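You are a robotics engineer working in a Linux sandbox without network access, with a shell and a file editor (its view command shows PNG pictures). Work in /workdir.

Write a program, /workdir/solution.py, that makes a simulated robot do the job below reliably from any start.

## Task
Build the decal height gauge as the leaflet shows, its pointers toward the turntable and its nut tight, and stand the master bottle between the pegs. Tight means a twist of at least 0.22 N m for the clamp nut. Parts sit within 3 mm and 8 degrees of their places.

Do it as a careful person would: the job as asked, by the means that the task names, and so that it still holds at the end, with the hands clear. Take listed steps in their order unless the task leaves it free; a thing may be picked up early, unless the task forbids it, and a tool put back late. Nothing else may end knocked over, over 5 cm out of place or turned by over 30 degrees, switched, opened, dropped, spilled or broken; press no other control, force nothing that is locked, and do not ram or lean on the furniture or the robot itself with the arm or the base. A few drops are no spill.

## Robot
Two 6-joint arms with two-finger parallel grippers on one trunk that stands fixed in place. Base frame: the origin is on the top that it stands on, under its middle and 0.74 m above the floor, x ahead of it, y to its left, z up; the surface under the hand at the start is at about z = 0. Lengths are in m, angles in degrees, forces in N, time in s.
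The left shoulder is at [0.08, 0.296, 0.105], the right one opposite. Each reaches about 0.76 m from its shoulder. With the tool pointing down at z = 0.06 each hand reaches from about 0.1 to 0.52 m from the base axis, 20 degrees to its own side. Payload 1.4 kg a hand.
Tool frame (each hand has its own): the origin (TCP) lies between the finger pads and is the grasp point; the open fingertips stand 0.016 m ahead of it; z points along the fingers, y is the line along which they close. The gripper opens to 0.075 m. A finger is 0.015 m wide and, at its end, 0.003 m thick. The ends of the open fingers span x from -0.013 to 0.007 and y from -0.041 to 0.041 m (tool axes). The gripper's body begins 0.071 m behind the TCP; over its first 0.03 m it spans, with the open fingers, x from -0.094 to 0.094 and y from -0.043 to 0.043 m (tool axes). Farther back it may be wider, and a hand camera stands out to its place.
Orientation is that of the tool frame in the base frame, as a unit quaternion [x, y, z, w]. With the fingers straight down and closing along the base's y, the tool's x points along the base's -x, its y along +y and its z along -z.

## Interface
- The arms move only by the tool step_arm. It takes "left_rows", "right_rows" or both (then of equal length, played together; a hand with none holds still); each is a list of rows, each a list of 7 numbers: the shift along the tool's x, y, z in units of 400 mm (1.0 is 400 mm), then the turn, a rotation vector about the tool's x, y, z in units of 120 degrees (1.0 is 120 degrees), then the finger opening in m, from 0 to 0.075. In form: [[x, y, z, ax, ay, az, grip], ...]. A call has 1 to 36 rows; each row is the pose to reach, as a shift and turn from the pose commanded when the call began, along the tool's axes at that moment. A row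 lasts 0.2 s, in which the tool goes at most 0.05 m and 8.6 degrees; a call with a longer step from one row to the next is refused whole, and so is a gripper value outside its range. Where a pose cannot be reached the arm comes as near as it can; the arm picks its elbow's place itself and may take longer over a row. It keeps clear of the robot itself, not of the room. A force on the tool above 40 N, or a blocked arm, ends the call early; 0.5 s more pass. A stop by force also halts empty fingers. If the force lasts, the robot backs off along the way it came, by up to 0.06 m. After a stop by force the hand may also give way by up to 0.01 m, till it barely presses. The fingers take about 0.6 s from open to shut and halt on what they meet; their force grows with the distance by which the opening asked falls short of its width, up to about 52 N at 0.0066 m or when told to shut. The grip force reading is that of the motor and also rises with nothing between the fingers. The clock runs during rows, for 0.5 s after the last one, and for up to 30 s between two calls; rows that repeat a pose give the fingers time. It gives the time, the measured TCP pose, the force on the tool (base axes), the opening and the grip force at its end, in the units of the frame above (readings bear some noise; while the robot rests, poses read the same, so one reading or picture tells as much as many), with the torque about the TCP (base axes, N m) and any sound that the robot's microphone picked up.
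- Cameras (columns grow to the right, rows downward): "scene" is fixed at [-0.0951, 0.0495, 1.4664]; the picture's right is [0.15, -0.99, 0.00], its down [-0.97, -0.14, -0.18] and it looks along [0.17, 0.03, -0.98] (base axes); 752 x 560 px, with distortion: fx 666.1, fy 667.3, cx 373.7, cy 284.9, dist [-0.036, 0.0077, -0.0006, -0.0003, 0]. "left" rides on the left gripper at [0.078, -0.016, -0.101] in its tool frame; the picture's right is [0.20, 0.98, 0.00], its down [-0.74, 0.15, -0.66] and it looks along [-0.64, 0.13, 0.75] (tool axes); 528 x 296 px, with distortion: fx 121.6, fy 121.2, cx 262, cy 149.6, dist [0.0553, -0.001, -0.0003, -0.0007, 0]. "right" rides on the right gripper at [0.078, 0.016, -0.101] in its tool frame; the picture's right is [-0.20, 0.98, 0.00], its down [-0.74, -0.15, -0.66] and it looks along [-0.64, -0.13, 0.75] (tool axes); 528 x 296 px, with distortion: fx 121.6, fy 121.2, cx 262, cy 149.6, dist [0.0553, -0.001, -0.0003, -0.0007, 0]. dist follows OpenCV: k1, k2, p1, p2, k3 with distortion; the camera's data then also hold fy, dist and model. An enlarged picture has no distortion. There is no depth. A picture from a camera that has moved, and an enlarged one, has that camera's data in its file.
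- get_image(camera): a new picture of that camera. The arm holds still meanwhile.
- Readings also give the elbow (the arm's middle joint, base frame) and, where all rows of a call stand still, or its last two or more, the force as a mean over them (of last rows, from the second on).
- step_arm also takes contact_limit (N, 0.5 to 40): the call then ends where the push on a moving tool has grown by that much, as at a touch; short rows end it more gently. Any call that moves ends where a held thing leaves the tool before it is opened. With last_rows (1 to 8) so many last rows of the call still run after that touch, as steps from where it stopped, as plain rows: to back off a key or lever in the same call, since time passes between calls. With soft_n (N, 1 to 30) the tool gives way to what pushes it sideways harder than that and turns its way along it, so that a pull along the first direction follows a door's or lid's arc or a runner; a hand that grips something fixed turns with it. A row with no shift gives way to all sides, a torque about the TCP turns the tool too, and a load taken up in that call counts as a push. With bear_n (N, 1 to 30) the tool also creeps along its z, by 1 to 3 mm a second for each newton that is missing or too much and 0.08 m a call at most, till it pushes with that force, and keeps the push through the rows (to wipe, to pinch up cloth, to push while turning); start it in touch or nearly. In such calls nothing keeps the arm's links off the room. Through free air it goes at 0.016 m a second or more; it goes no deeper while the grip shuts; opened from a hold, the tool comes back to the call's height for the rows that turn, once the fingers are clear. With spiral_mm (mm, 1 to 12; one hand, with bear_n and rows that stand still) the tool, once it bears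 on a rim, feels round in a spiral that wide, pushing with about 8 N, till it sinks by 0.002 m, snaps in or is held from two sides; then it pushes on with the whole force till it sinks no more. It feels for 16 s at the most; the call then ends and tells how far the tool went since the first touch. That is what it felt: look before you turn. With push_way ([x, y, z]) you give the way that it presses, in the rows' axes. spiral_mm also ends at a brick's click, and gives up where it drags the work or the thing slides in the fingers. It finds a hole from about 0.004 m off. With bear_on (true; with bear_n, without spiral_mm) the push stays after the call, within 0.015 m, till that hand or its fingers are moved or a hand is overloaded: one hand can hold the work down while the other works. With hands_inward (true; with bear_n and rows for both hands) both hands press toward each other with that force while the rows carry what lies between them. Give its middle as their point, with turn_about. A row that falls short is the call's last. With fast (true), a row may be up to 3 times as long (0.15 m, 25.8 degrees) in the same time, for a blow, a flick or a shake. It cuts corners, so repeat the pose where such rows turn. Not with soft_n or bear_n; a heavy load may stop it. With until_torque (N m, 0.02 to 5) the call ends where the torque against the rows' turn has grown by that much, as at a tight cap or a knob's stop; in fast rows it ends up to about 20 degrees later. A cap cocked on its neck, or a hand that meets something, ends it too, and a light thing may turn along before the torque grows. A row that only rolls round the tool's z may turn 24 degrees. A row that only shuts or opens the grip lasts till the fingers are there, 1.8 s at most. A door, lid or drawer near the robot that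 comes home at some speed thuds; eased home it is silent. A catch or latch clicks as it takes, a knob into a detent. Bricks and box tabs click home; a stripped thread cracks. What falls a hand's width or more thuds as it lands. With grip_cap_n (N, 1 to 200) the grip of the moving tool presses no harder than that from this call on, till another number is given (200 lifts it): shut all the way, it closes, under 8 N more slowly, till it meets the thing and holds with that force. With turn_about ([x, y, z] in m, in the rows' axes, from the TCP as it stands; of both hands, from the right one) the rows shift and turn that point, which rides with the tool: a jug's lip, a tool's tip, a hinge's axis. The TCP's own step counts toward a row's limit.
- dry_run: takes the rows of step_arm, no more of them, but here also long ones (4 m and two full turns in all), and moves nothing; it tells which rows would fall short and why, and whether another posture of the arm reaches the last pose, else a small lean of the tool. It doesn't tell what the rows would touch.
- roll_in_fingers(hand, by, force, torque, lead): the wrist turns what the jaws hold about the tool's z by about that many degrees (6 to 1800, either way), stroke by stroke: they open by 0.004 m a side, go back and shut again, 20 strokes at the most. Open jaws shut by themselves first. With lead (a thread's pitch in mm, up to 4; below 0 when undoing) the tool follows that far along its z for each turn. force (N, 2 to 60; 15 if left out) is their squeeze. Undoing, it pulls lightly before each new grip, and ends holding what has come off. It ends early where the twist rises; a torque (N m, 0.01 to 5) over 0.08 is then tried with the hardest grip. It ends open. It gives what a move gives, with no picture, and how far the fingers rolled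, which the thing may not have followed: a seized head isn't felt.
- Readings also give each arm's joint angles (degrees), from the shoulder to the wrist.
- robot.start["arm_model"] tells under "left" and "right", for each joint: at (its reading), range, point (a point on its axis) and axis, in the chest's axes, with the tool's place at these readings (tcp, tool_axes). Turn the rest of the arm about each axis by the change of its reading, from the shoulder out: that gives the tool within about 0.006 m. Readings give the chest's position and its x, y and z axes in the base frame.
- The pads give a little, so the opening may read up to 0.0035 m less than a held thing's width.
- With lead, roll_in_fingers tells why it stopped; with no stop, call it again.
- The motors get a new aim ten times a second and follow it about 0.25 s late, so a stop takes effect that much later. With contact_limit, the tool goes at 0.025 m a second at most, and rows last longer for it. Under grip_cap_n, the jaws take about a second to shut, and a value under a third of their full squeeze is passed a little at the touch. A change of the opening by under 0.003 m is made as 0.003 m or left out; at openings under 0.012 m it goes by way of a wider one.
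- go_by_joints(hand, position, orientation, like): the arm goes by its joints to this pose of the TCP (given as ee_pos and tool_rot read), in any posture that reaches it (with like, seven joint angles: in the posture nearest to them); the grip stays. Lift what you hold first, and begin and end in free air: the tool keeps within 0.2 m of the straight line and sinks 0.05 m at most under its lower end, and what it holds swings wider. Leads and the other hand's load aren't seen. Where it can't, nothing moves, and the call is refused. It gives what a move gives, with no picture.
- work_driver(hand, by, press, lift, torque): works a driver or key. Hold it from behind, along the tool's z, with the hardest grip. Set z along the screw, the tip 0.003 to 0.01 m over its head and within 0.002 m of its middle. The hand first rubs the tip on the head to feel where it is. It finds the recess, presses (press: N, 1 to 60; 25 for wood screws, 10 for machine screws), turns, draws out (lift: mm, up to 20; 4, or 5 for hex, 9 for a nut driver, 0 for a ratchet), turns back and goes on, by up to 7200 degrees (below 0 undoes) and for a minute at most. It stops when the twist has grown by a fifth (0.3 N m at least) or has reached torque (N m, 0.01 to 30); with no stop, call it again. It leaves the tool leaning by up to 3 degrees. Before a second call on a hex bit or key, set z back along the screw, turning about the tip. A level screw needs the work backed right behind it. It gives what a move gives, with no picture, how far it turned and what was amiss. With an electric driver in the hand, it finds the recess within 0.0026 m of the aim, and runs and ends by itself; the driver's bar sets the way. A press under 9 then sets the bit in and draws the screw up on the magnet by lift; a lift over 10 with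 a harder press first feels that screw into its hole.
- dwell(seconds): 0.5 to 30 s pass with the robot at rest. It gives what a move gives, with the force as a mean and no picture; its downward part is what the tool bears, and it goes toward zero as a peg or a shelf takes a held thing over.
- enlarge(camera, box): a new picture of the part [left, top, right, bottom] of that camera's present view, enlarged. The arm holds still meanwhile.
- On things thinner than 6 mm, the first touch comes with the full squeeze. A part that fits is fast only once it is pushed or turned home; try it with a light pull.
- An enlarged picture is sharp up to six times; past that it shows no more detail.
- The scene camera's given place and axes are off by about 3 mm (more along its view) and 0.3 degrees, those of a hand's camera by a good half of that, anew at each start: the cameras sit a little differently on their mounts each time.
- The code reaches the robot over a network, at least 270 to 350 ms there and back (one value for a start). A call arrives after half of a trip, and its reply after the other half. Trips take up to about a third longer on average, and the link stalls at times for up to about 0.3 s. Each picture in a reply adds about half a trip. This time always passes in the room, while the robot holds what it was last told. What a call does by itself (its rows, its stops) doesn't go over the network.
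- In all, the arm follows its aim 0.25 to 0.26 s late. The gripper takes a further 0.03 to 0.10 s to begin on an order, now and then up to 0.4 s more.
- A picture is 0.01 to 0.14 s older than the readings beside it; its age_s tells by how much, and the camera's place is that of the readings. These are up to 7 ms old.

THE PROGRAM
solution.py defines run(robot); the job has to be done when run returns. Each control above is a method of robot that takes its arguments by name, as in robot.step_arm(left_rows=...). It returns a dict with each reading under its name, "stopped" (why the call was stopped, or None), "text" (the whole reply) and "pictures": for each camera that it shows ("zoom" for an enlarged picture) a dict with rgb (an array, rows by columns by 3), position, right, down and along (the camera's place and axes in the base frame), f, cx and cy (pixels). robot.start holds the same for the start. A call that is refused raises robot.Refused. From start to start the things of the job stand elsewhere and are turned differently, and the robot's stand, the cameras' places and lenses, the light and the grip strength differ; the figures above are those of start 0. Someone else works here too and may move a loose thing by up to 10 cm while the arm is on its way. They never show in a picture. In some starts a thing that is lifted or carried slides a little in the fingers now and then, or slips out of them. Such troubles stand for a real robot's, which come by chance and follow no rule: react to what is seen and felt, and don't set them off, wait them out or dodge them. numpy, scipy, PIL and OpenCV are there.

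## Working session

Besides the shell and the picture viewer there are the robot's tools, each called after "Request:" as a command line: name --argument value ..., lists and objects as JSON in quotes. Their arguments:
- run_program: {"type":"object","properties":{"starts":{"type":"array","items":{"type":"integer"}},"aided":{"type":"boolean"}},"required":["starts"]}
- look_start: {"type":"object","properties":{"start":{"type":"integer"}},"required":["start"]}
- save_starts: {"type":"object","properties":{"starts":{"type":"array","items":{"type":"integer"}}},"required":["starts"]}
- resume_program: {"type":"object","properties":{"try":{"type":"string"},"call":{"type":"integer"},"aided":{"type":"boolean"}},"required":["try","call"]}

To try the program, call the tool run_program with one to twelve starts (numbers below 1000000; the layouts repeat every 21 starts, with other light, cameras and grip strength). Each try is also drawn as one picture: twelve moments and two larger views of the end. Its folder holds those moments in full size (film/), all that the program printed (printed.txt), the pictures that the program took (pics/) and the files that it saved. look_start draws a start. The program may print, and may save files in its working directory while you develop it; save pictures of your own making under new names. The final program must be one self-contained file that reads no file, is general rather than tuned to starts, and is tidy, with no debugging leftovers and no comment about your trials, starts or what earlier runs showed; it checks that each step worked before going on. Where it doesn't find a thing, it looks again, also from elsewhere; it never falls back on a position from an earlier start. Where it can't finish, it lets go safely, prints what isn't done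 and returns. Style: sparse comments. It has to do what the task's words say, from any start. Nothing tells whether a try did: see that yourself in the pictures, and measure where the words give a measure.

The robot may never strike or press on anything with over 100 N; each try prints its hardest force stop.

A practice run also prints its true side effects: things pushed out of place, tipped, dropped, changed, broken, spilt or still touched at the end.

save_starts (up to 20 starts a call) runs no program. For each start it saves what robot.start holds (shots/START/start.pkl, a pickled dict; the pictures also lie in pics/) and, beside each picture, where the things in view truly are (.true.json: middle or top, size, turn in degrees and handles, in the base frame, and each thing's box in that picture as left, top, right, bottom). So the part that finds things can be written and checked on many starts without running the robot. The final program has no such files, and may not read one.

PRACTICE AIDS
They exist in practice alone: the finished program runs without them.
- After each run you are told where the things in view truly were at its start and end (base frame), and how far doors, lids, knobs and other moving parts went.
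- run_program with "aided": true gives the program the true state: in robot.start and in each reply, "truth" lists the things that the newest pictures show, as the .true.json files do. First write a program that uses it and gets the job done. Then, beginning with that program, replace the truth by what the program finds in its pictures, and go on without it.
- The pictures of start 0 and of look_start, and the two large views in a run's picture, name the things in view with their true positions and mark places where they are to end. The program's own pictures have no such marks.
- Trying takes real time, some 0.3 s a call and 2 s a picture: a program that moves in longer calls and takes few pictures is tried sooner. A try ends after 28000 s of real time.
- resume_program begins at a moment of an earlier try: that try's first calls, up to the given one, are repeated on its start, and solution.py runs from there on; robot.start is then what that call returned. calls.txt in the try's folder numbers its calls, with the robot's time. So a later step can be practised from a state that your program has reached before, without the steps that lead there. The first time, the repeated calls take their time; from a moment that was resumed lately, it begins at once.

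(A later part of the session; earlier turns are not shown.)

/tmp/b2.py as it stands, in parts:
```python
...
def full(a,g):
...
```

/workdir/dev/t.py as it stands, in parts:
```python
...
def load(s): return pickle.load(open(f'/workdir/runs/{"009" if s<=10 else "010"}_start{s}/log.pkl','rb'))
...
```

View /tmp/v.png

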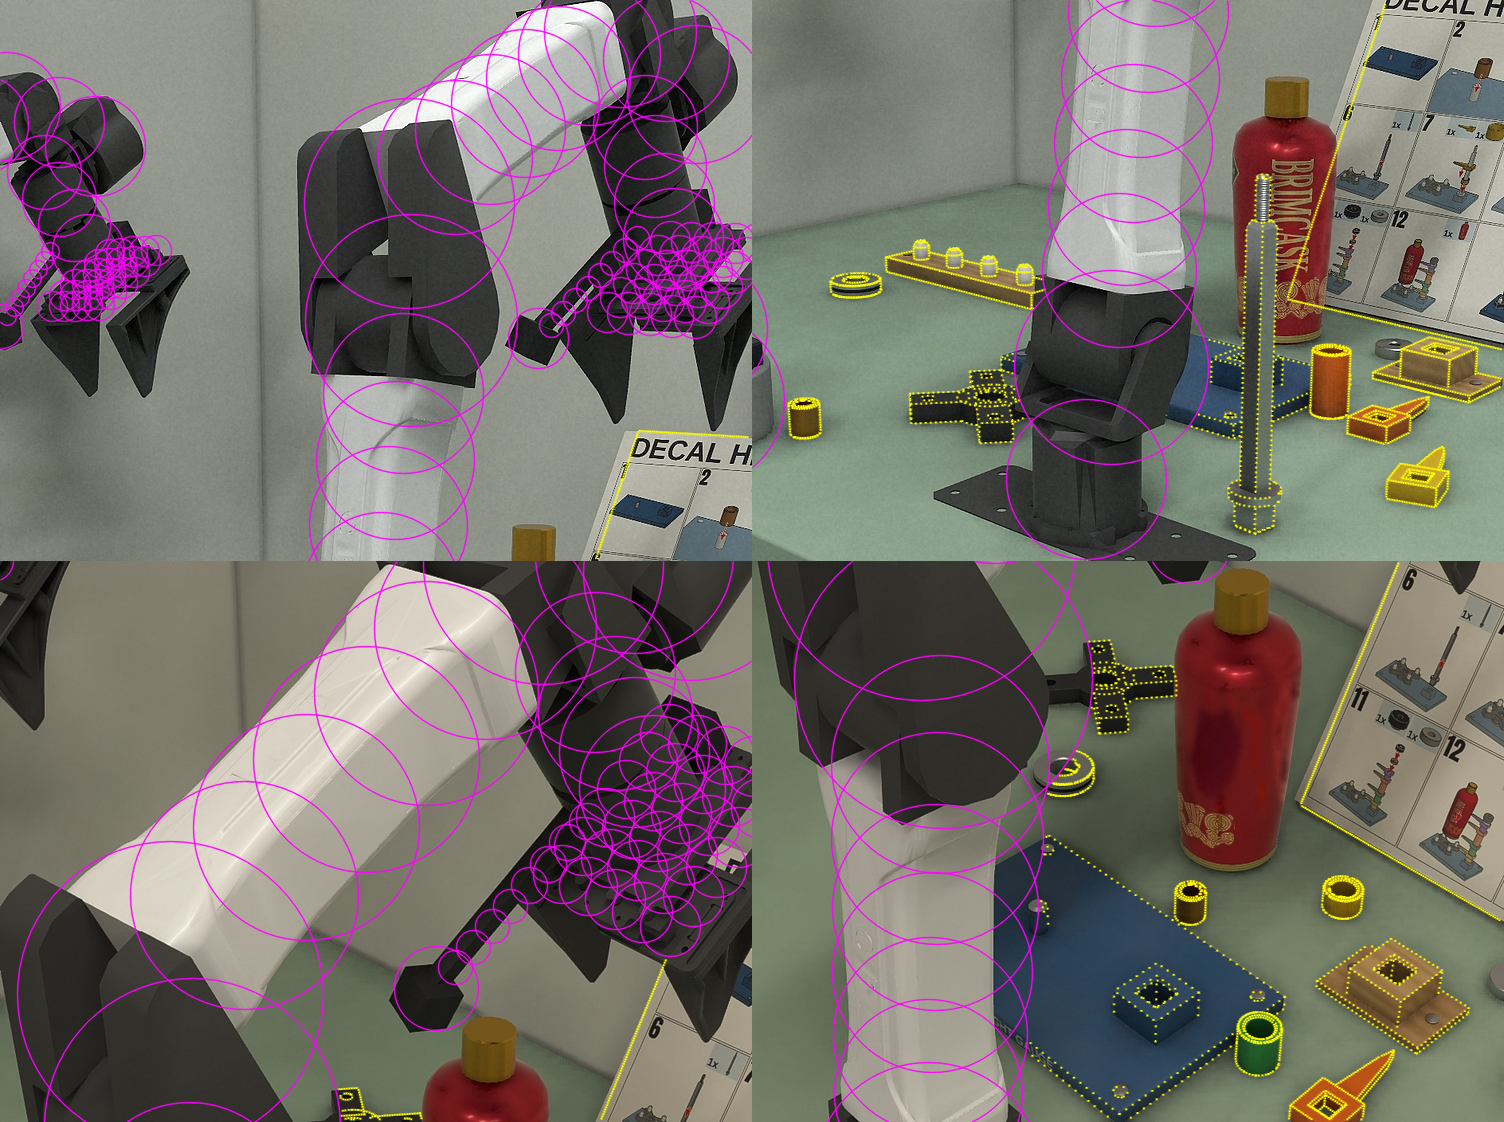

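```bash
cd /workdir/dev; python - <<'EOF'
import pickle,numpy as np,cv2
np.set_printoptions(precision=2,suppress=True,linewidth=190)
rows=pickle.load(open('colours.pkl','rb'))
im=np.full((800,1400,3),255,np.uint8)
col={'bench':(120,200,120),'plate':(200,80,0),'leaflet':(200,200,200),'rack':(60,130,180),'holder':(60,130,180),'bush':(0,60,110),'bearing':(128,128,128),'cross':(0,0,0),'peg':(255,200,0),'column':(255,0,255),'washer':(0,0,255),'yellow':(0,220,220),'green':(0,140,0),'orange':(0,110,255),'purple':(160,0,120)}
for k,v in rows.items():
    F=[];M=[]
    for s,cam,b,L,sc in v:
        if cam!='scene' and k=='bench': continue
        d=L-b; f=np.c_[d[:,0]-d[:,1],d[:,2]-d[:,1],d.mean(1)]; F.append(f); M.append(np.median(f,0))
        for p in f[::8]:
            cv2.circle(im,(int(300+p[0]*350),int(400-p[1]*350)),1,col[k.split()[0]],-1)
            cv2.circle(im,(int(1000+(p[0]+p[1])*350),int(300-p[2]*350)),1,col[k.split()[0]],-1)
    F=np.concatenate(F);M=np.array(M)
    print(f'{k:15s}',len(v),'med',np.median(F,0),'p10',np.percentile(F,10,0),'p90',np.percentile(F,90,0),'objmin',M.min(0),'objmax',M.max(0),'score',np.percentile([r[4] for r in v],[5,50]))
cv2.imwrite('/tmp/v.png',im)
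EOF
```

```text
bench           62 med [ 0.  0. -0.] p10 [-0.01 -0.01 -0.23] p90 [0.02 0.02 0.13] objmin [-0.   -0.   -0.01] objmax [0.01 0.01 0.01] score [0. 0.]
rack            75 med [ 0.28 -0.17 -0.23] p10 [ 0.19 -0.2  -0.46] p90 [ 0.3  -0.08 -0.09] objmin [ 0.2  -0.22 -0.53] objmax [ 0.31 -0.09 -0.05] score [0.69 0.84]
peg             127 med [0.12 0.05 0.11] p10 [ 0.1   0.02 -0.11] p90 [0.16 0.07 0.27] objmin [ 0.06  0.04 -0.2 ] objmax [0.13 0.08 0.26] score [0.64 0.86]
leaflet         120 med [0.11 0.06 0.19] p10 [-0.01  0.04 -0.3 ] p90 [0.15 0.12 0.37] objmin [-0.04  0.04 -0.03] objmax [0.13 0.11 0.44] score [0.51 0.76]
column          56 med [ 0.05  0.05 -0.24] p10 [-0.    0.01 -0.43] p90 [0.11 0.11 0.  ] objmin [-0.05 -0.01 -0.44] objmax [0.14 0.18 0.14] score [0.49 0.7 ]
green spacer    30 med [-0.42 -0.28 -0.66] p10 [-0.54 -0.35 -1.12] p90 [-0.22 -0.16 -0.42] objmin [-0.54 -0.36 -0.91] objmax [-0.19 -0.14 -0.38] score [0.78 0.85]
green pointer   39 med [-0.45 -0.3  -0.41] p10 [-0.54 -0.36 -0.82] p90 [-0.26 -0.18 -0.26] objmin [-0.54 -0.37 -0.66] objmax [-0.36 -0.25 -0.17] score [0.62 0.77]
purple spacer   35 med [ 0.3   0.54 -0.47] p10 [ 0.17  0.34 -0.84] p90 [ 0.38  0.65 -0.15] objmin [ 0.22  0.42 -0.72] objmax [ 0.37  0.64 -0.04] score [0.8  0.85]
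purple pointer  47 med [ 0.38  0.64 -0.17] p10 [ 0.21  0.4  -0.63] p90 [ 0.44  0.71 -0.08] objmin [ 0.28  0.5  -0.43] objmax [0.46 0.75 0.02] score [0.62 0.78]
cross           54 med [ 0.09  0.1  -0.77] p10 [ 0.03  0.05 -0.96] p90 [ 0.11  0.12 -0.64] objmin [-0.07  0.07 -0.85] objmax [ 0.11  0.12 -0.51] score [0.54 0.64]
bush            30 med [ 0.3  -0.29 -0.68] p10 [ 0.22 -0.41 -1.14] p90 [ 0.39 -0.18 -0.47] objmin [ 0.23 -0.46 -0.75] objmax [ 0.37 -0.21 -0.22] score [0.82 0.86]
yellow spacer   39 med [ 0.25 -0.58 -0.3 ] p10 [ 0.19 -0.77 -0.72] p90 [ 0.27 -0.36  0.  ] objmin [ 0.08 -0.84 -0.58] objmax [ 0.27 -0.51  0.04] score [0.82 0.87]
yellow pointer  36 med [ 0.27 -0.75 -0.13] p10 [ 0.19 -0.88 -0.55] p90 [ 0.28 -0.5  -0.05] objmin [ 0.11 -1.   -0.41] objmax [ 0.28 -0.55 -0.02] score [0.68 0.79]
orange spacer   33 med [ 0.59 -0.29 -0.54] p10 [ 0.46 -0.46 -1.1 ] p90 [ 0.69 -0.11 -0.22] objmin [ 0.5  -0.48 -0.82] objmax [ 0.69 -0.17 -0.06] score [0.81 0.89]
orange pointer  32 med [ 0.66 -0.35 -0.27] p10 [ 0.49 -0.48 -0.69] p90 [ 0.72 -0.19 -0.16] objmin [ 0.5  -0.56 -0.49] objmax [ 0.73 -0.19 -0.15] score [0.7  0.82]
bearing         39 med [ 0.09  0.07 -0.18] p10 [ 0.03  0.03 -0.58] p90 [ 0.1   0.09 -0.03] objmin [ 0.06  0.06 -0.53] objmax [0.11 0.1  0.02] score [0.51 0.81]
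plate           30 med [-0.14  0.34 -0.35] p10 [-0.18  0.3  -0.64] p90 [-0.09  0.36 -0.26] objmin [-0.17  0.11 -0.85] objmax [ 0.03  0.35 -0.22] score [0.71 0.81]
holder          55 med [ 0.28 -0.19 -0.28] p10 [ 0.24 -0.22 -0.7 ] p90 [ 0.3  -0.12  0.  ] objmin [ 0.14 -0.21 -0.82] objmax [ 0.31 -0.16 -0.04] score [0.6  0.82]
washer          11 med [ 0.09  0.09 -0.05] p10 [ 0.01  0.02 -0.43] p90 [0.11 0.1  0.22] objmin [ 0.08  0.08 -0.13] objmax [0.1  0.11 0.3 ] score [0.78 0.83]
```

View /tmp/v.png

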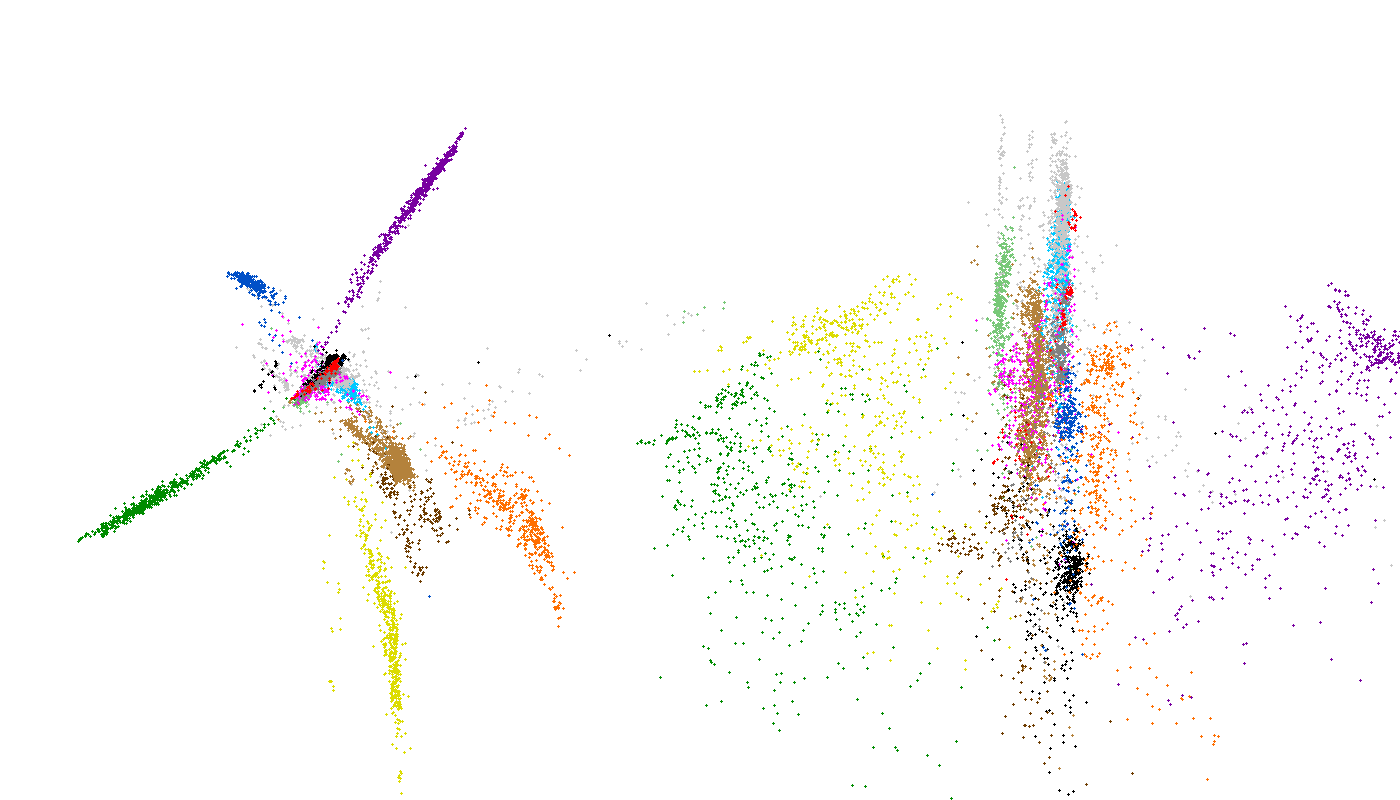

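```bash
cd /workdir; ls; wc -l src/*.py; cat src/a_kin.py
```

```text
dev
pics
runs
shots
solution.py
src
start0
  140 src/a_kin.py
  155 src/b_shapes.py
  213 src/c_vision.py
  198 src/d_model.py
   60 src/e_sight.py
  766 total
"""Builds the decal height gauge and stands the master bottle on its turntable."""
import math
from collections import namedtuple

import cv2
import numpy as np

EX, EY, EZ = np.eye(3)
DEG = math.pi / 180
MM = 0.001


class Trouble(Exception):
    """A step did not work."""


# Geometry. Most of it takes single values and stacks of them alike.

def turns(axis, angle):
    c, s = np.cos(angle), np.sin(angle)
    R = np.zeros(np.shape(angle) + (3, 3))
    i, j = (axis + 1) % 3, (axis + 2) % 3
    R[..., axis, axis] = 1
    R[..., i, i] = R[..., j, j] = c
    R[..., j, i], R[..., i, j] = s, -s
    return R


def pose(R=np.eye(3), p=(0, 0, 0)):
    T = np.zeros(np.broadcast_shapes(np.shape(R)[:-2], np.shape(p)[:-1]) + (4, 4))
    T[..., :3, :3], T[..., :3, 3], T[..., 3, 3] = R, p, 1
    return T


def shift(x=0.0, y=0.0, z=0.0):
    return pose(p=np.stack(np.broadcast_arrays(x, y, z), -1))


def spin(angle, axis=2):
    return pose(turns(axis, angle))


def inv(T):
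    R = np.swapaxes(T[..., :3, :3], -1, -2)
    return pose(R, -(R @ T[..., :3, 3:])[..., 0])


def apply(T, P):
    return np.asarray(P) @ np.swapaxes(T[..., :3, :3], -1, -2) + (T[:3, 3] if T.ndim == 2 else T[..., None, :3, 3])


def rot(v):
    return cv2.Rodrigues(np.array(v, float))[0]


def rotvec(R):
    v = np.array([R[2, 1] - R[1, 2], R[0, 2] - R[2, 0], R[1, 0] - R[0, 1]]) / 2
    s = norm(v)
    return v * math.atan2(s, (R[0, 0] + R[1, 1] + R[2, 2] - 1) / 2) / s if s > 1e-12 else v


def from_quaternion(q):
    v = np.array(q[:3], float)
    return rot(v * 2 * math.atan2(norm(v), q[3]) / max(norm(v), 1e-12))


def twist(x):
    return pose(rot(x[3:]), x[:3])


def screw(T):
    """Carries a small motion (shift, turn) out of the frame T into the frame that T is given in."""
    A = np.zeros((6, 6))
    A[:3, :3] = A[3:, 3:] = T[:3, :3]
    A[:3, 3:] = np.cross(T[:3, 3], T[:3, :3].T).T
    return A


def norm(v):
    return np.sqrt(np.square(v).sum(-1))


def wrap(a, period=2 * math.pi):
    return (a + period / 2) % period - period / 2


def yaw_of(T):
    return math.atan2(T[1, 0], T[0, 0])


def spread(shift_mm, turn_deg):
    return np.concatenate([np.broadcast_to(shift_mm, 3) * MM, np.broadcast_to(turn_deg, 3) * DEG])


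# The arms' kinematics.

SIDE = {'left': 1.0, 'right': -1.0}
UPPER, FORE, FORE_UP, WRIST, HAND, HAND_OFF = 0.264, 0.245, 0.06, 0.074, 0.1663, 0.044
JOINT_AXES = (2, 1, 1, 1, 2, 0)
JOINT_PLACES = ((0, 0, 0), (0.02, 0, 0), (0, 0, UPPER), (FORE, 0, FORE_UP), (WRIST, 0, 0), (0, 0, 0))
TOOL = pose(turns(1, math.pi / 2), (HAND, 0, -HAND_OFF))


def links(q):
    """The frames of five links and the tool, seen from the arm's root."""
    frames = [spin(q[..., 0])]
    for j in range(1, 6):
        frames.append(frames[-1] @ pose(turns(JOINT_AXES[j], q[..., j]), JOINT_PLACES[j]))
    frames[5] = frames[5] @ TOOL
    return np.stack(frames, -3)


def joint_lines(frames):
    return frames[[0, 1, 2, 3, 4, 4], :3, 3], frames[[0, 1, 2, 3, 4, 4], :3, JOINT_AXES]


def jacobian(frames, point):
    P, A = joint_lines(frames)
    return np.vstack([np.cross(A, point - P).T, A.T])


def solve_joints(T):
    """Joint angles for a tool pose seen from the root, whatever their limits; NaN where it is out of reach."""
    wrist = T @ inv(TOOL)
    w = wrist[..., :3, 3]
    swing, out = np.arctan2(w[..., 1], w[..., 0]), norm(w[..., :2])
    M = turns(2, -swing) @ wrist[..., :3, :3]
    pitch = wrap(np.arctan2(-M[..., 2, 0], M[..., 0, 0]) - math.pi / 2) + math.pi / 2
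    r, z = out - 0.02 - WRIST * np.cos(pitch), w[..., 2] + WRIST * np.sin(pitch)
    d, fore = np.hypot(r, z), math.hypot(FORE, FORE_UP)
    with np.errstate(invalid='ignore'):
        upper = np.arctan2(r, z) - np.arccos((UPPER ** 2 + d * d - fore ** 2) / (2 * UPPER * d))
    lower = math.atan2(FORE_UP, FORE) - np.arctan2(z - UPPER * np.cos(upper), r - UPPER * np.sin(upper))
    return np.stack([swing, upper, lower - upper, pitch - lower, np.arcsin(np.clip(M[..., 1, 0], -1, 1)),
                     np.arctan2(-M[..., 1, 2], M[..., 1, 1])], -1)


def aimed(heading, tilt):
    """The tool's turn with fingers down, closing across the heading, their tips leaning that way by the tilt."""
    return spin(heading) @ spin(math.pi - tilt, 1)
```

```bash
cd /workdir; cat src/b_shapes.py
```

```text
from a_kin import *
# ---
# Shapes, in mm. A part's origin is on its axis, at its foot.

def lathe(profile, n=32):
    """Faces swept by a (radius, height) outline that runs outward, upward, then inward; n = 4 gives a square."""
    angles = (np.arange(n + 1) + 0.5) * 2 * math.pi / n
    ring = np.stack([np.cos(angles), np.sin(angles)], 1) * (math.sqrt(2) if n == 4 else 1)
    faces = []
    for (r0, z0), (r1, z1) in zip(profile, profile[1:]):
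        for u, v in zip(ring, ring[1:]):
            quad = [(*(v * r0), z0), (*(v * r1), z1), (*(u * r1), z1), (*(u * r0), z0)]
            faces.append(np.array(quad[:3] if r0 == 0 else quad[:2] + quad[3:] if r1 == 0 else quad))
    return faces


def tube(outer, inner, z0, z1, cut_out, cut_in, n=32):
    profile = [(inner + cut_in, z0), (outer - cut_out, z0), (outer, z0 + cut_out), (outer, z1 - cut_out),
               (outer - cut_out, z1), (inner + cut_in, z1), (inner, z1 - cut_in), (inner, z0 + cut_in),
               (inner + cut_in, z0)]
    return lathe([p for p, q in zip(profile, [None] + profile) if p != q], n)


def loft(rings):
    rings = [np.array(ring, float) for ring in rings]
    walls = [np.array([a[i - 1], a[i], b[i], b[i - 1]]) for a, b in zip(rings, rings[1:]) for i in range(len(a))]
    return walls + [rings[-1], rings[0][::-1]]


def prism(outline, z0, z1):
    return loft([[(x, y, z) for x, y in outline] for z in (z0, z1)])


def block(x0, x1, y0, y1, z0, z1):
    return prism([(x0, y0), (x1, y0), (x1, y1), (x0, y1)], z0, z1)


def moved(faces, T):
    return [apply(T, f) for f in faces]


class Shape:
    """Faces that hide what lies behind them, edges that may show in a picture, and points spread over the skin."""

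    def __init__(self, *bodies, marks=()):
        triangles, edges = [], []
        for k, faces in enumerate(bodies + tuple(marks)):
            shared = {}
            for f in faces:
                normal = np.cross(f, np.roll(f, -1, 0)).sum(0)
                if k < len(bodies):
                    triangles += [f[[0, i, i + 1]] for i in range(1, len(f) - 1)]
                corners = [tuple(p) for p in np.round(f, 3) + 0.0]
                for a, b in zip(corners, corners[1:] + corners[:1]):
                    shared.setdefault((min(a, b), max(a, b)), []).append(normal / norm(normal))
            edges += [[a, b, *n] for (a, b), n in shared.items() if len(n) == 2 and n[0] @ n[1] < 0.9999]
        edges = np.array(edges)
        self.triangles = V = np.array(triangles) * MM
        self.a, self.b, self.n0, self.n1 = edges[:, 0] * MM, edges[:, 1] * MM, edges[:, 2], edges[:, 3]
        self.bend = np.arccos(np.clip((self.n0 * self.n1).sum(1), -1, 1))
        self.low, self.high = V.min((0, 1)), V.max((0, 1))
        self.middle = (self.low + self.high) / 2
        self.radius = norm(V - self.middle).max()
        area = np.cross(V[:, 1] - V[:, 0], V[:, 2] - V[:, 0])
        dice = np.random.default_rng(0)
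        k = np.searchsorted(np.cumsum(norm(area)), (np.arange(240) + 0.5) / 240 * norm(area).sum())
        self.skin = (V[k] * dice.dirichlet([2, 2, 2], len(k))[..., None]).sum(1)
        self.skin_normals = area[k] / norm(area[k])[:, None]


def box(x0, x1, y0, y1, z0, z1):
    return (x0 + x1) / 2, (y0 + y1) / 2, (z0 + z1) / 2, (x1 - x0) / 2, (y1 - y0) / 2, (z1 - z0) / 2, 0


def drum(r, z0, z1, x=0):
    return x, 0, (z0 + z1) / 2, r, r, (z1 - z0) / 2, 1


class Kind:
    """A sort of thing: its look, its rough solids, its symmetry (0 folds: round), how it may rest and be gripped."""

    def __init__(self, shape, colour, solids, folds=0, two_sided=False, rests=(), width=0, grips=(), floor=0):
        self.shape, self.colour, self.folds, self.two_sided = shape, colour, folds, two_sided
        self.solids = np.array(solids, float) * ([MM] * 6 + [1])
        self.height = shape.high[2]
        self.rests = [np.eye(4)] + [shift(z=z * MM) @ spin(tip * DEG, axis) @ shift(z=-at * MM)
                                    for axis, tip, at, z in rests]
        self.width, self.grips, self.floor = width * MM, np.array(grips, float) * MM, floor * MM


def ring(colour, outer, inner, height, cut_out=0.5, cut_in=1.0):
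    return Kind(Shape(tube(outer, inner, 0, height, cut_out, cut_in)), colour, [drum(outer, 0, height)], 0, True,
                [(1, 90, height / 2, outer)], 2 * outer, [(0, min(height - 6, 0.65 * height), 0)])


SPINDLE, SOCKET, PEG_CIRCLE = 40, -68, 43
SPACERS = {'yellow': 16, 'green': 28, 'orange': 46, 'purple': 20}
QUARTERS = spin(np.arange(4) * math.pi / 2)


def make_kinds():
    screw_head = lathe([(0, 0), (4.2, 0), (4.2, 0.3), (0, 0.31)], 16)
    plate = Shape(block(-110, 110, -70, 70, 0, 10),
                  moved(lathe([(0, 0), (6, 0), (6, 30), (4, 32), (0, 32)], 24), shift(SPINDLE)),
                  moved(tube(18, 8.4, -2, 31, 0, 1.5, 4), shift(SOCKET)),
                  marks=[moved(screw_head, shift(x, y, 10)) for x in (-98, 98) for y in (-58, 58)])
    hole = moved(lathe([(5.8, 14), (4.9, 14.01), (4.3, 13.4), (4.3, 12)], 16), shift(PEG_CIRCLE))
    cross = Shape(tube(23, 10.4, 0, 14, 0, 1), *[moved(block(15, 55, -11, 11, 0, 14), T) for T in QUARTERS],
                  marks=[moved(hole, T) for T in QUARTERS])
    peg = Shape(lathe([(0, 0), (3, 0), (4, 1), (4, 11), (7, 11), (7, 22.6), (4.5, 27), (0, 27)], 24))
    column = Shape(lathe([(0, 0), (6.8, 0), (8, 1.2), (8, 20)], 4), lathe([(0, 19), (15, 19), (15, 24), (0, 24)]),
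                   lathe([(6, 23), (6, 177), (4, 181), (0, 181)], 4),
                   lathe([(4, 180), (4, 204.8), (2.8, 206), (0, 206)], 24))
    pointer = Shape(tube(15, 6.35, 0, 12, 0, 1.5, 4), prism([(14, -8.2), (54, -3), (64, 0), (54, 3), (14, 8.2)], 3, 9))
    nut = Shape(lathe([(4, 0), (12, 0), (12, 8), (17.6, 8), (17.6, 21), (4, 21), (4, 0)]))
    bottle = Shape(lathe([(0, 0), (31.5, 0), (33.3, 3), (35.6, 40), (39.7, 120), (40.6, 148), (39.3, 160), (35.3, 168),
                          (31, 171.7), (26, 174.3), (16.6, 178.3), (16.6, 207.5), (0, 207.5)], 40))
    leaflet = Shape(loft([[(x, 0, 0), (x, -2, 0), (x, -139, 269), (x, -137, 270)] for x in (208, -208)]))
    kinds = {
        'plate': Kind(plate, 'blue', [box(-110, 110, -70, 70, 0, 10), drum(6, 0, 32, SPINDLE),
                                      box(SOCKET - 18, SOCKET + 18, -18, 18, 0, 31)], 1),
        'leaflet': Kind(leaflet, 'paper', [box(-208, 208, -190, -z * 137 / 270, z, z + 15) for z in range(0, 270, 15)], 1),
        'rack': Kind(Shape(block(-95, 95, -20, 20, 0, 14)), 'wood', [box(-95, 95, -20, 20, 0, 14)], 2),
        'holder': Kind(Shape(block(-40, 40, -25, 25, 0, 5), tube(20, 8.4, -2, 26, 0, 1.5, 4)), 'wood',
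                       [box(-40, 40, -25, 25, 0, 6), box(-20, 20, -20, 20, 0, 26)], 2),
        'bottle': Kind(bottle, 'red', [drum(36, 0, 45), drum(40.6, 45, 168), drum(33, 168, 176), drum(16.6, 176, 208)],
                       rests=[(1, 87.1, 100, 38.6)], width=33, grips=[(0, 190, 0)], floor=179),
        'bush': ring('bronze', 10, 6.4, 22, 0.8, 0.8),
        'bearing': ring('steel', 22, 10.4, 11),
        'cross': Kind(cross, 'black', [drum(23, 0, 14), box(-55, 55, -11, 11, 0, 14), box(-11, 11, -55, 55, 0, 14)], 4,
                      width=22, grips=[(39, 7, 0), (-39, 7, 0)]),
        'peg': Kind(peg, 'white', [drum(4, 0, 11), drum(7, 11, 27)], rests=[(1, 90, 13.5, 7), (1, 180, 0, 27)],
                    width=14, grips=[(0, 18, 0)], floor=11),
        'column': Kind(column, 'steel', [box(-8, 8, -8, 8, 0, 19), drum(15, 19, 24), box(-6, 6, -6, 6, 24, 181),
                                         drum(4, 181, 206)], 4, rests=[(1, 93.3, 103, 10.3)], width=12,
                       grips=[(0, 163, 0), (0, 140, 0), (0, 110, 0)]),
        'washer': ring('steel', 15, 4.6, 9),
        'nut': Kind(nut, 'black', [drum(12, 0, 8), drum(18, 8, 21)], rests=[(1, 180, 0, 21), (1, 90, 10, 17.6)],
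                    width=36, grips=[(0, 15, 0)], floor=6)}
    for colour, height in SPACERS.items():
        kinds[colour + ' spacer'] = ring(colour, 13, 9.05, height)
        kinds[colour + ' pointer'] = Kind(pointer, colour, [box(-15, 15, -15, 15, 0, 12), box(15, 40, -8, 8, 3, 9),
                                                            box(40, 64, -5, 5, 3, 9)], 1, True, [(0, 90, 6, 15)],
                                          30, [(0, 6, 0), (0, 6, 180)])
    return kinds


KINDS = make_kinds()

# Cuts through a finger, in the tool's frame: z, from x, to x, inner y, outer y.
FINGER = np.array([(-61, -88, 8, 2, 24), (-42, -62, 8, 2, 21), (-22, -38, 7.5, 0.7, 12), (0, -15, 7, 0, 6),
                   (16, -3, 6.5, 0, 3)])
FINGER_RINGS = np.array([[(x0, y0, z), (x1, y0, z), (x1, y1, z), (x0, y1, z)] for z, x0, x1, y0, y1 in FINGER])
FINGERS = {side: Shape(loft(FINGER_RINGS[:, ::side] * [1, side, 1])) for side in (1, -1)}
PALM = Shape(block(-95, 8, -43, 43, -85, -59))
```

```bash
cd /workdir; cat src/c_vision.py
```

```text
from b_shapes import *
# ---
# Pictures, and fitting shapes to what they show. Here a shape's pose T is given in the camera's frame.

def sample(image, uv):
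    uv = np.asarray(uv, np.float32)
    values = cv2.remap(image, uv.reshape(len(uv), -1, 2), None, cv2.INTER_LINEAR, borderMode=cv2.BORDER_REPLICATE)
    return values.reshape(uv.shape[:-1] + image.shape[2:])


def hidden(X, shape, T):
    """Which of the points lie behind the shape."""
    out = np.zeros(len(X), bool)
    middle, depth = apply(T, shape.middle), norm(X)
    along = X @ middle / depth
    near = np.flatnonzero((middle @ middle - along ** 2 < shape.radius ** 2) & (along - shape.radius < depth))
    if len(near):
        V = apply(T, shape.triangles)
        sides = np.cross(V, np.roll(V, -1, 1))
        normal = sides.sum(1)
        offset = (normal * V[:, 0]).sum(1)
        front = offset < 0
        P = X[near] * (1 - 0.6 * MM / depth[near, None])
        hit = P @ normal[front].T < offset[front]
        for k in range(3):
            hit &= P @ sides[front, k].T <= 0
        out[near] = hit.any(1)
    return out


class Screens:
    """All that may stand between the camera and a shape: other shapes and balls."""

    def __init__(self, shapes, centres, radii):
        self.shapes, self.centres, self.radii = shapes, centres, radii
        self.middles = np.array([apply(T, shape.middle) for shape, T in shapes]).reshape(-1, 3)
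        self.sizes = np.array([shape.radius for shape, T in shapes])

    @staticmethod
    def crossed(X, centres, radii):
        depth = norm(X)[:, None]
        along = np.clip(X @ centres.T / depth, 0, depth)
        return np.square(centres).sum(1) - 2 * along * (X @ centres.T / depth) + along ** 2 < radii ** 2

    def hide(self, X):
        out = self.crossed(X, self.centres, self.radii).any(1)
        for k in np.flatnonzero(self.crossed(X, self.middles, self.sizes).any(0)):
            out[~out] = hidden(X[~out], *self.shapes[k])
        return out


# The logarithms of red, green and blue, less those of the bench top, as tint (red - green, blue - green) and shade.
COLOURS = {}


class View:
    """An enlarged picture."""

    def __init__(self, picture, camera):
        self.camera, self.f, self.rgb = camera, float(picture['f']), picture['rgb']
        self.centre = np.array([picture['cx'], picture['cy']], float)
        self.size = np.array(self.rgb.shape[1::-1])
        self.cache = {}

    def pixels(self, X):
        return X[..., :2] / np.maximum(X[..., 2:], MM) * self.f + self.centre

    def rays(self, uv):
        return np.concatenate([(uv - self.centre) / self.f, np.ones(uv.shape[:-1] + (1,))], -1)

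    def shows(self, X):
        uv = self.pixels(X)
        return ((uv > 2) & (uv < self.size - 3)).all(-1) & (X[..., 2] > 0.01)

    def logs(self, blur):
        return np.log(cv2.GaussianBlur(self.rgb.astype(np.float32), (0, 0), blur) + 30)

    def slopes(self, blur):
        if blur not in self.cache:
            image = self.logs(blur)
            self.cache[blur] = [cv2.Sobel(image, cv2.CV_32F, *d, scale=blur / 8) for d in ((1, 0), (0, 1))]
        return self.cache[blur]

    def edge_maps(self):
        """For each of twelve directions, how clearly an edge runs across it at each pixel."""
        if 'edges' not in self.cache:
            gx, gy = self.slopes(1.5)
            xx, xy, yy = (cv2.transform(a * b, np.ones((1, 3))) for a, b in ((gx, gx), (gx, gy), (gy, gy)))
            self.cache['edges'] = []
            for a in np.arange(12) * math.pi / 12:
                c, s = math.cos(a), math.sin(a)
                across = np.maximum(c * c * xx + 2 * c * s * xy + s * s * yy, 0)
                g = np.maximum(np.sqrt(across) - 1.5 * np.sqrt(np.maximum(xx + yy - across, 0)), 0)
                self.cache['edges'].append(g / (g + 0.05))
        return self.cache['edges']

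    def edge_offsets(self, uv, normal, reach):
        """For each point the offset along its normal to the likeliest edge, and how clear that edge is."""
        blur = 0.8 if reach < 3.5 else 1.5
        step = max(0.5, blur / 2)
        t = np.arange(-int(reach / step) - 2, int(reach / step) + 3) * step
        gx, gy = (sample(g, uv[:, None] + t[:, None] * normal[:, None]) for g in self.slopes(blur))
        nx, ny = normal.T[:, :, None, None]
        g = np.maximum(norm(gx * nx + gy * ny) - norm(gx * ny - gy * nx), 0)
        before, mid, after = g[:, :-2], g[:, 1:-1], g[:, 2:]
        clear = mid ** 2 / (mid ** 2 + 0.03 ** 2) * ((mid >= before) & (mid > after))
        best = (clear * np.exp(-0.5 * (t[1:-1] / (0.6 * reach)) ** 2)).argmax(1)
        k = np.arange(len(uv)), best
        bend = np.minimum(before[k] - 2 * mid[k] + after[k], -1e-9)
        return t[1:-1][best] + step * np.clip(0.5 * (before[k] - after[k]) / bend, -1, 1), clear[k]

    def shift_scores(self, uv, normal, weight, reach):
        """The mean edge strength under the points for every shift of them by up to so many pixels."""
        maps, total = self.edge_maps(), np.zeros((2 * reach + 1, 2 * reach + 1), np.float32)
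        bins = np.round(np.arctan2(normal[:, 1], normal[:, 0]) / (math.pi / 12)).astype(int) % 12
        for (u, v), k, w in zip(np.round(uv).astype(int).tolist(), bins.tolist(), weight.tolist()):
            u0, v0 = max(u - reach, 0), max(v - reach, 0)
            patch = maps[k][v0:max(v + reach + 1, 0), u0:max(u + reach + 1, 0)]
            du, dv = u0 - u + reach, v0 - v + reach
            total[dv:dv + patch.shape[0], du:du + patch.shape[1]] += w * patch
        return total / weight.sum()


class Outline:
    """Points along those edges of a shape that a view should show."""

    def __init__(self, view, shape, T, screens):
        self.view = view
        eye = inv(T)[:3, 3]
        f0, f1 = ((eye - shape.a) * shape.n0).sum(1) > 0, ((eye - shape.a) * shape.n1).sum(1) > 0
        A, B = apply(T, shape.a), apply(T, shape.b)
        rim = f0 != f1
        keep = np.flatnonzero((rim | (f0 & (shape.bend > 0.5))) & (np.maximum(A[:, 2], B[:, 2]) > 0.01))
        ends = np.cumsum(np.minimum(norm(view.pixels(A[keep]) - view.pixels(B[keep])), 1500))
        s = np.arange(1.25, ends[-1] if len(keep) else 0, 2.5)
        i = np.searchsorted(ends, s)
        e = keep[i]
        way = shape.b[e] - shape.a[e]
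        P = shape.b[e] - way * ((ends[i] - s) / np.diff(ends, prepend=0)[i])[:, None]
        X = apply(T, P)
        ok = np.flatnonzero(view.shows(X))
        framed = len(ok) / max(len(X), 1)
        ok = ok[::len(ok) // 500 + 1]
        ok = ok[~hidden(X[ok], shape, T)]
        count = len(ok)
        ok = ok[~screens.hide(X[ok])]
        self.share = framed * len(ok) / max(count, 1)
        self.P, self.way = P[ok], way[ok] / norm(way[ok])[:, None]
        self.weight = np.where(rim[e], 1.0, np.where(shape.bend[e] > 1.2, 0.6, 0.3))[ok]

    def project(self, T):
        """The points' pixels, their normals, and how the pixels move with a small motion of the shape."""
        X = apply(T, self.P)
        uv = self.view.pixels(X)
        G = (T[:2, :3] - (X[:, :2] / X[:, 2:])[..., None] * T[2, :3]) * (self.view.f / X[:, 2, None, None])
        t = (G @ self.way[..., None])[..., 0]
        normal = np.stack([t[:, 1], -t[:, 0]], 1) / (norm(t)[:, None] + 1e-12)
        return uv, normal, np.concatenate([G, np.cross(self.P[:, None], G)], 2)


Fit = namedtuple('Fit', 'motion information score share')
FEW = 16


def rough_fit(outline, T, C):
    """The small motion that lays the outline best on the picture's edges, by trying shifts of it."""
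    view = outline.view
    uv, normal, F = outline.project(T)
    mean = F.mean(0)
    warp = (normal[:, None] @ (F - mean))[:, 0]
    values, vectors = np.linalg.eig(C @ warp.T @ warp / len(warp))
    size, way = math.sqrt(max(values.real.max(), 0)), vectors[:, values.real.argmax()].real
    way = way * size / (math.sqrt(np.square(warp @ way).mean()) + 1e-12)
    rest = C - np.outer(way, way)
    shifts = mean @ rest @ mean.T + np.eye(2)
    reach = int(min(3 * math.sqrt(shifts.diagonal().max()) + 1, 90))
    grid = np.stack(np.meshgrid(*[np.arange(-reach, reach + 1)] * 2), -1)
    unlikely = (grid @ np.linalg.inv(shifts) * grid).sum(-1)
    tries, few = [], slice(None, None, len(uv) // 150 + 1)
    count = min(int(size / 1.2), 6)
    for amount in np.arange(-count, count + 1) * 2.5 / (count + 0.5):
        uv, normal, F = outline.project(T @ twist(way * amount))
        scores = view.shift_scores(uv[few], normal[few], outline.weight[few], reach) - 0.008 * (unlikely + amount ** 2)
        tries.append((scores.max(), amount, tuple(grid.reshape(-1, 2)[scores.argmax()])))
    score, amount, best = max(tries)
    return way * amount + rest @ mean.T @ np.linalg.solve(shifts - 0.9 * np.eye(2), best)


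def fit(view, shape, T, C, screens):
    """Fits a shape whose pose is known up to a small motion of covariance C; None where too little of it shows."""
    outline = Outline(view, shape, T, screens)
    if len(outline.P) < FEW:
        return None
    uv, normal, F = outline.project(T)
    doubt = math.sqrt((F @ C * F).sum(2).mean())
    motion = rough_fit(outline, T, C) if doubt > 1.5 else np.zeros(6)
    slack = max(1.2, 0.35 * MM * view.f / norm(apply(T, shape.middle)))
    for k, reach in enumerate((7, 5, 3.4, 2.6, 2.2, 2.2) if doubt > 1.5 else (3.4, 2.6, 2.2)):
        if doubt > 1.5 and k in (0, 3):
            outline = Outline(view, shape, T @ twist(motion), screens)
            if len(outline.P) < FEW:
                return None
        uv, normal, F = outline.project(T @ twist(motion))
        J = (normal[:, None] @ F)[:, 0]
        offset, clear = view.edge_offsets(uv, normal, max(reach, 1.3 * slack))
        weight = clear * outline.weight * min(1.0, 80 / len(J)) / (0.35 * reach) ** 2
        start = motion
        for scale in (0.5, 0.35, 0.25):
            miss = offset - J @ (motion - start)
            w = weight / (1 + (miss / (scale * reach)) ** 2) ** 2
            H = J.T @ (J * w[:, None])
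            motion = C @ np.linalg.solve(np.eye(6) + H @ C, J.T @ (w * offset) + H @ start)
    return Fit(motion, H, float(np.average(clear * (np.abs(miss) < slack), weights=outline.weight)), outline.share)
```

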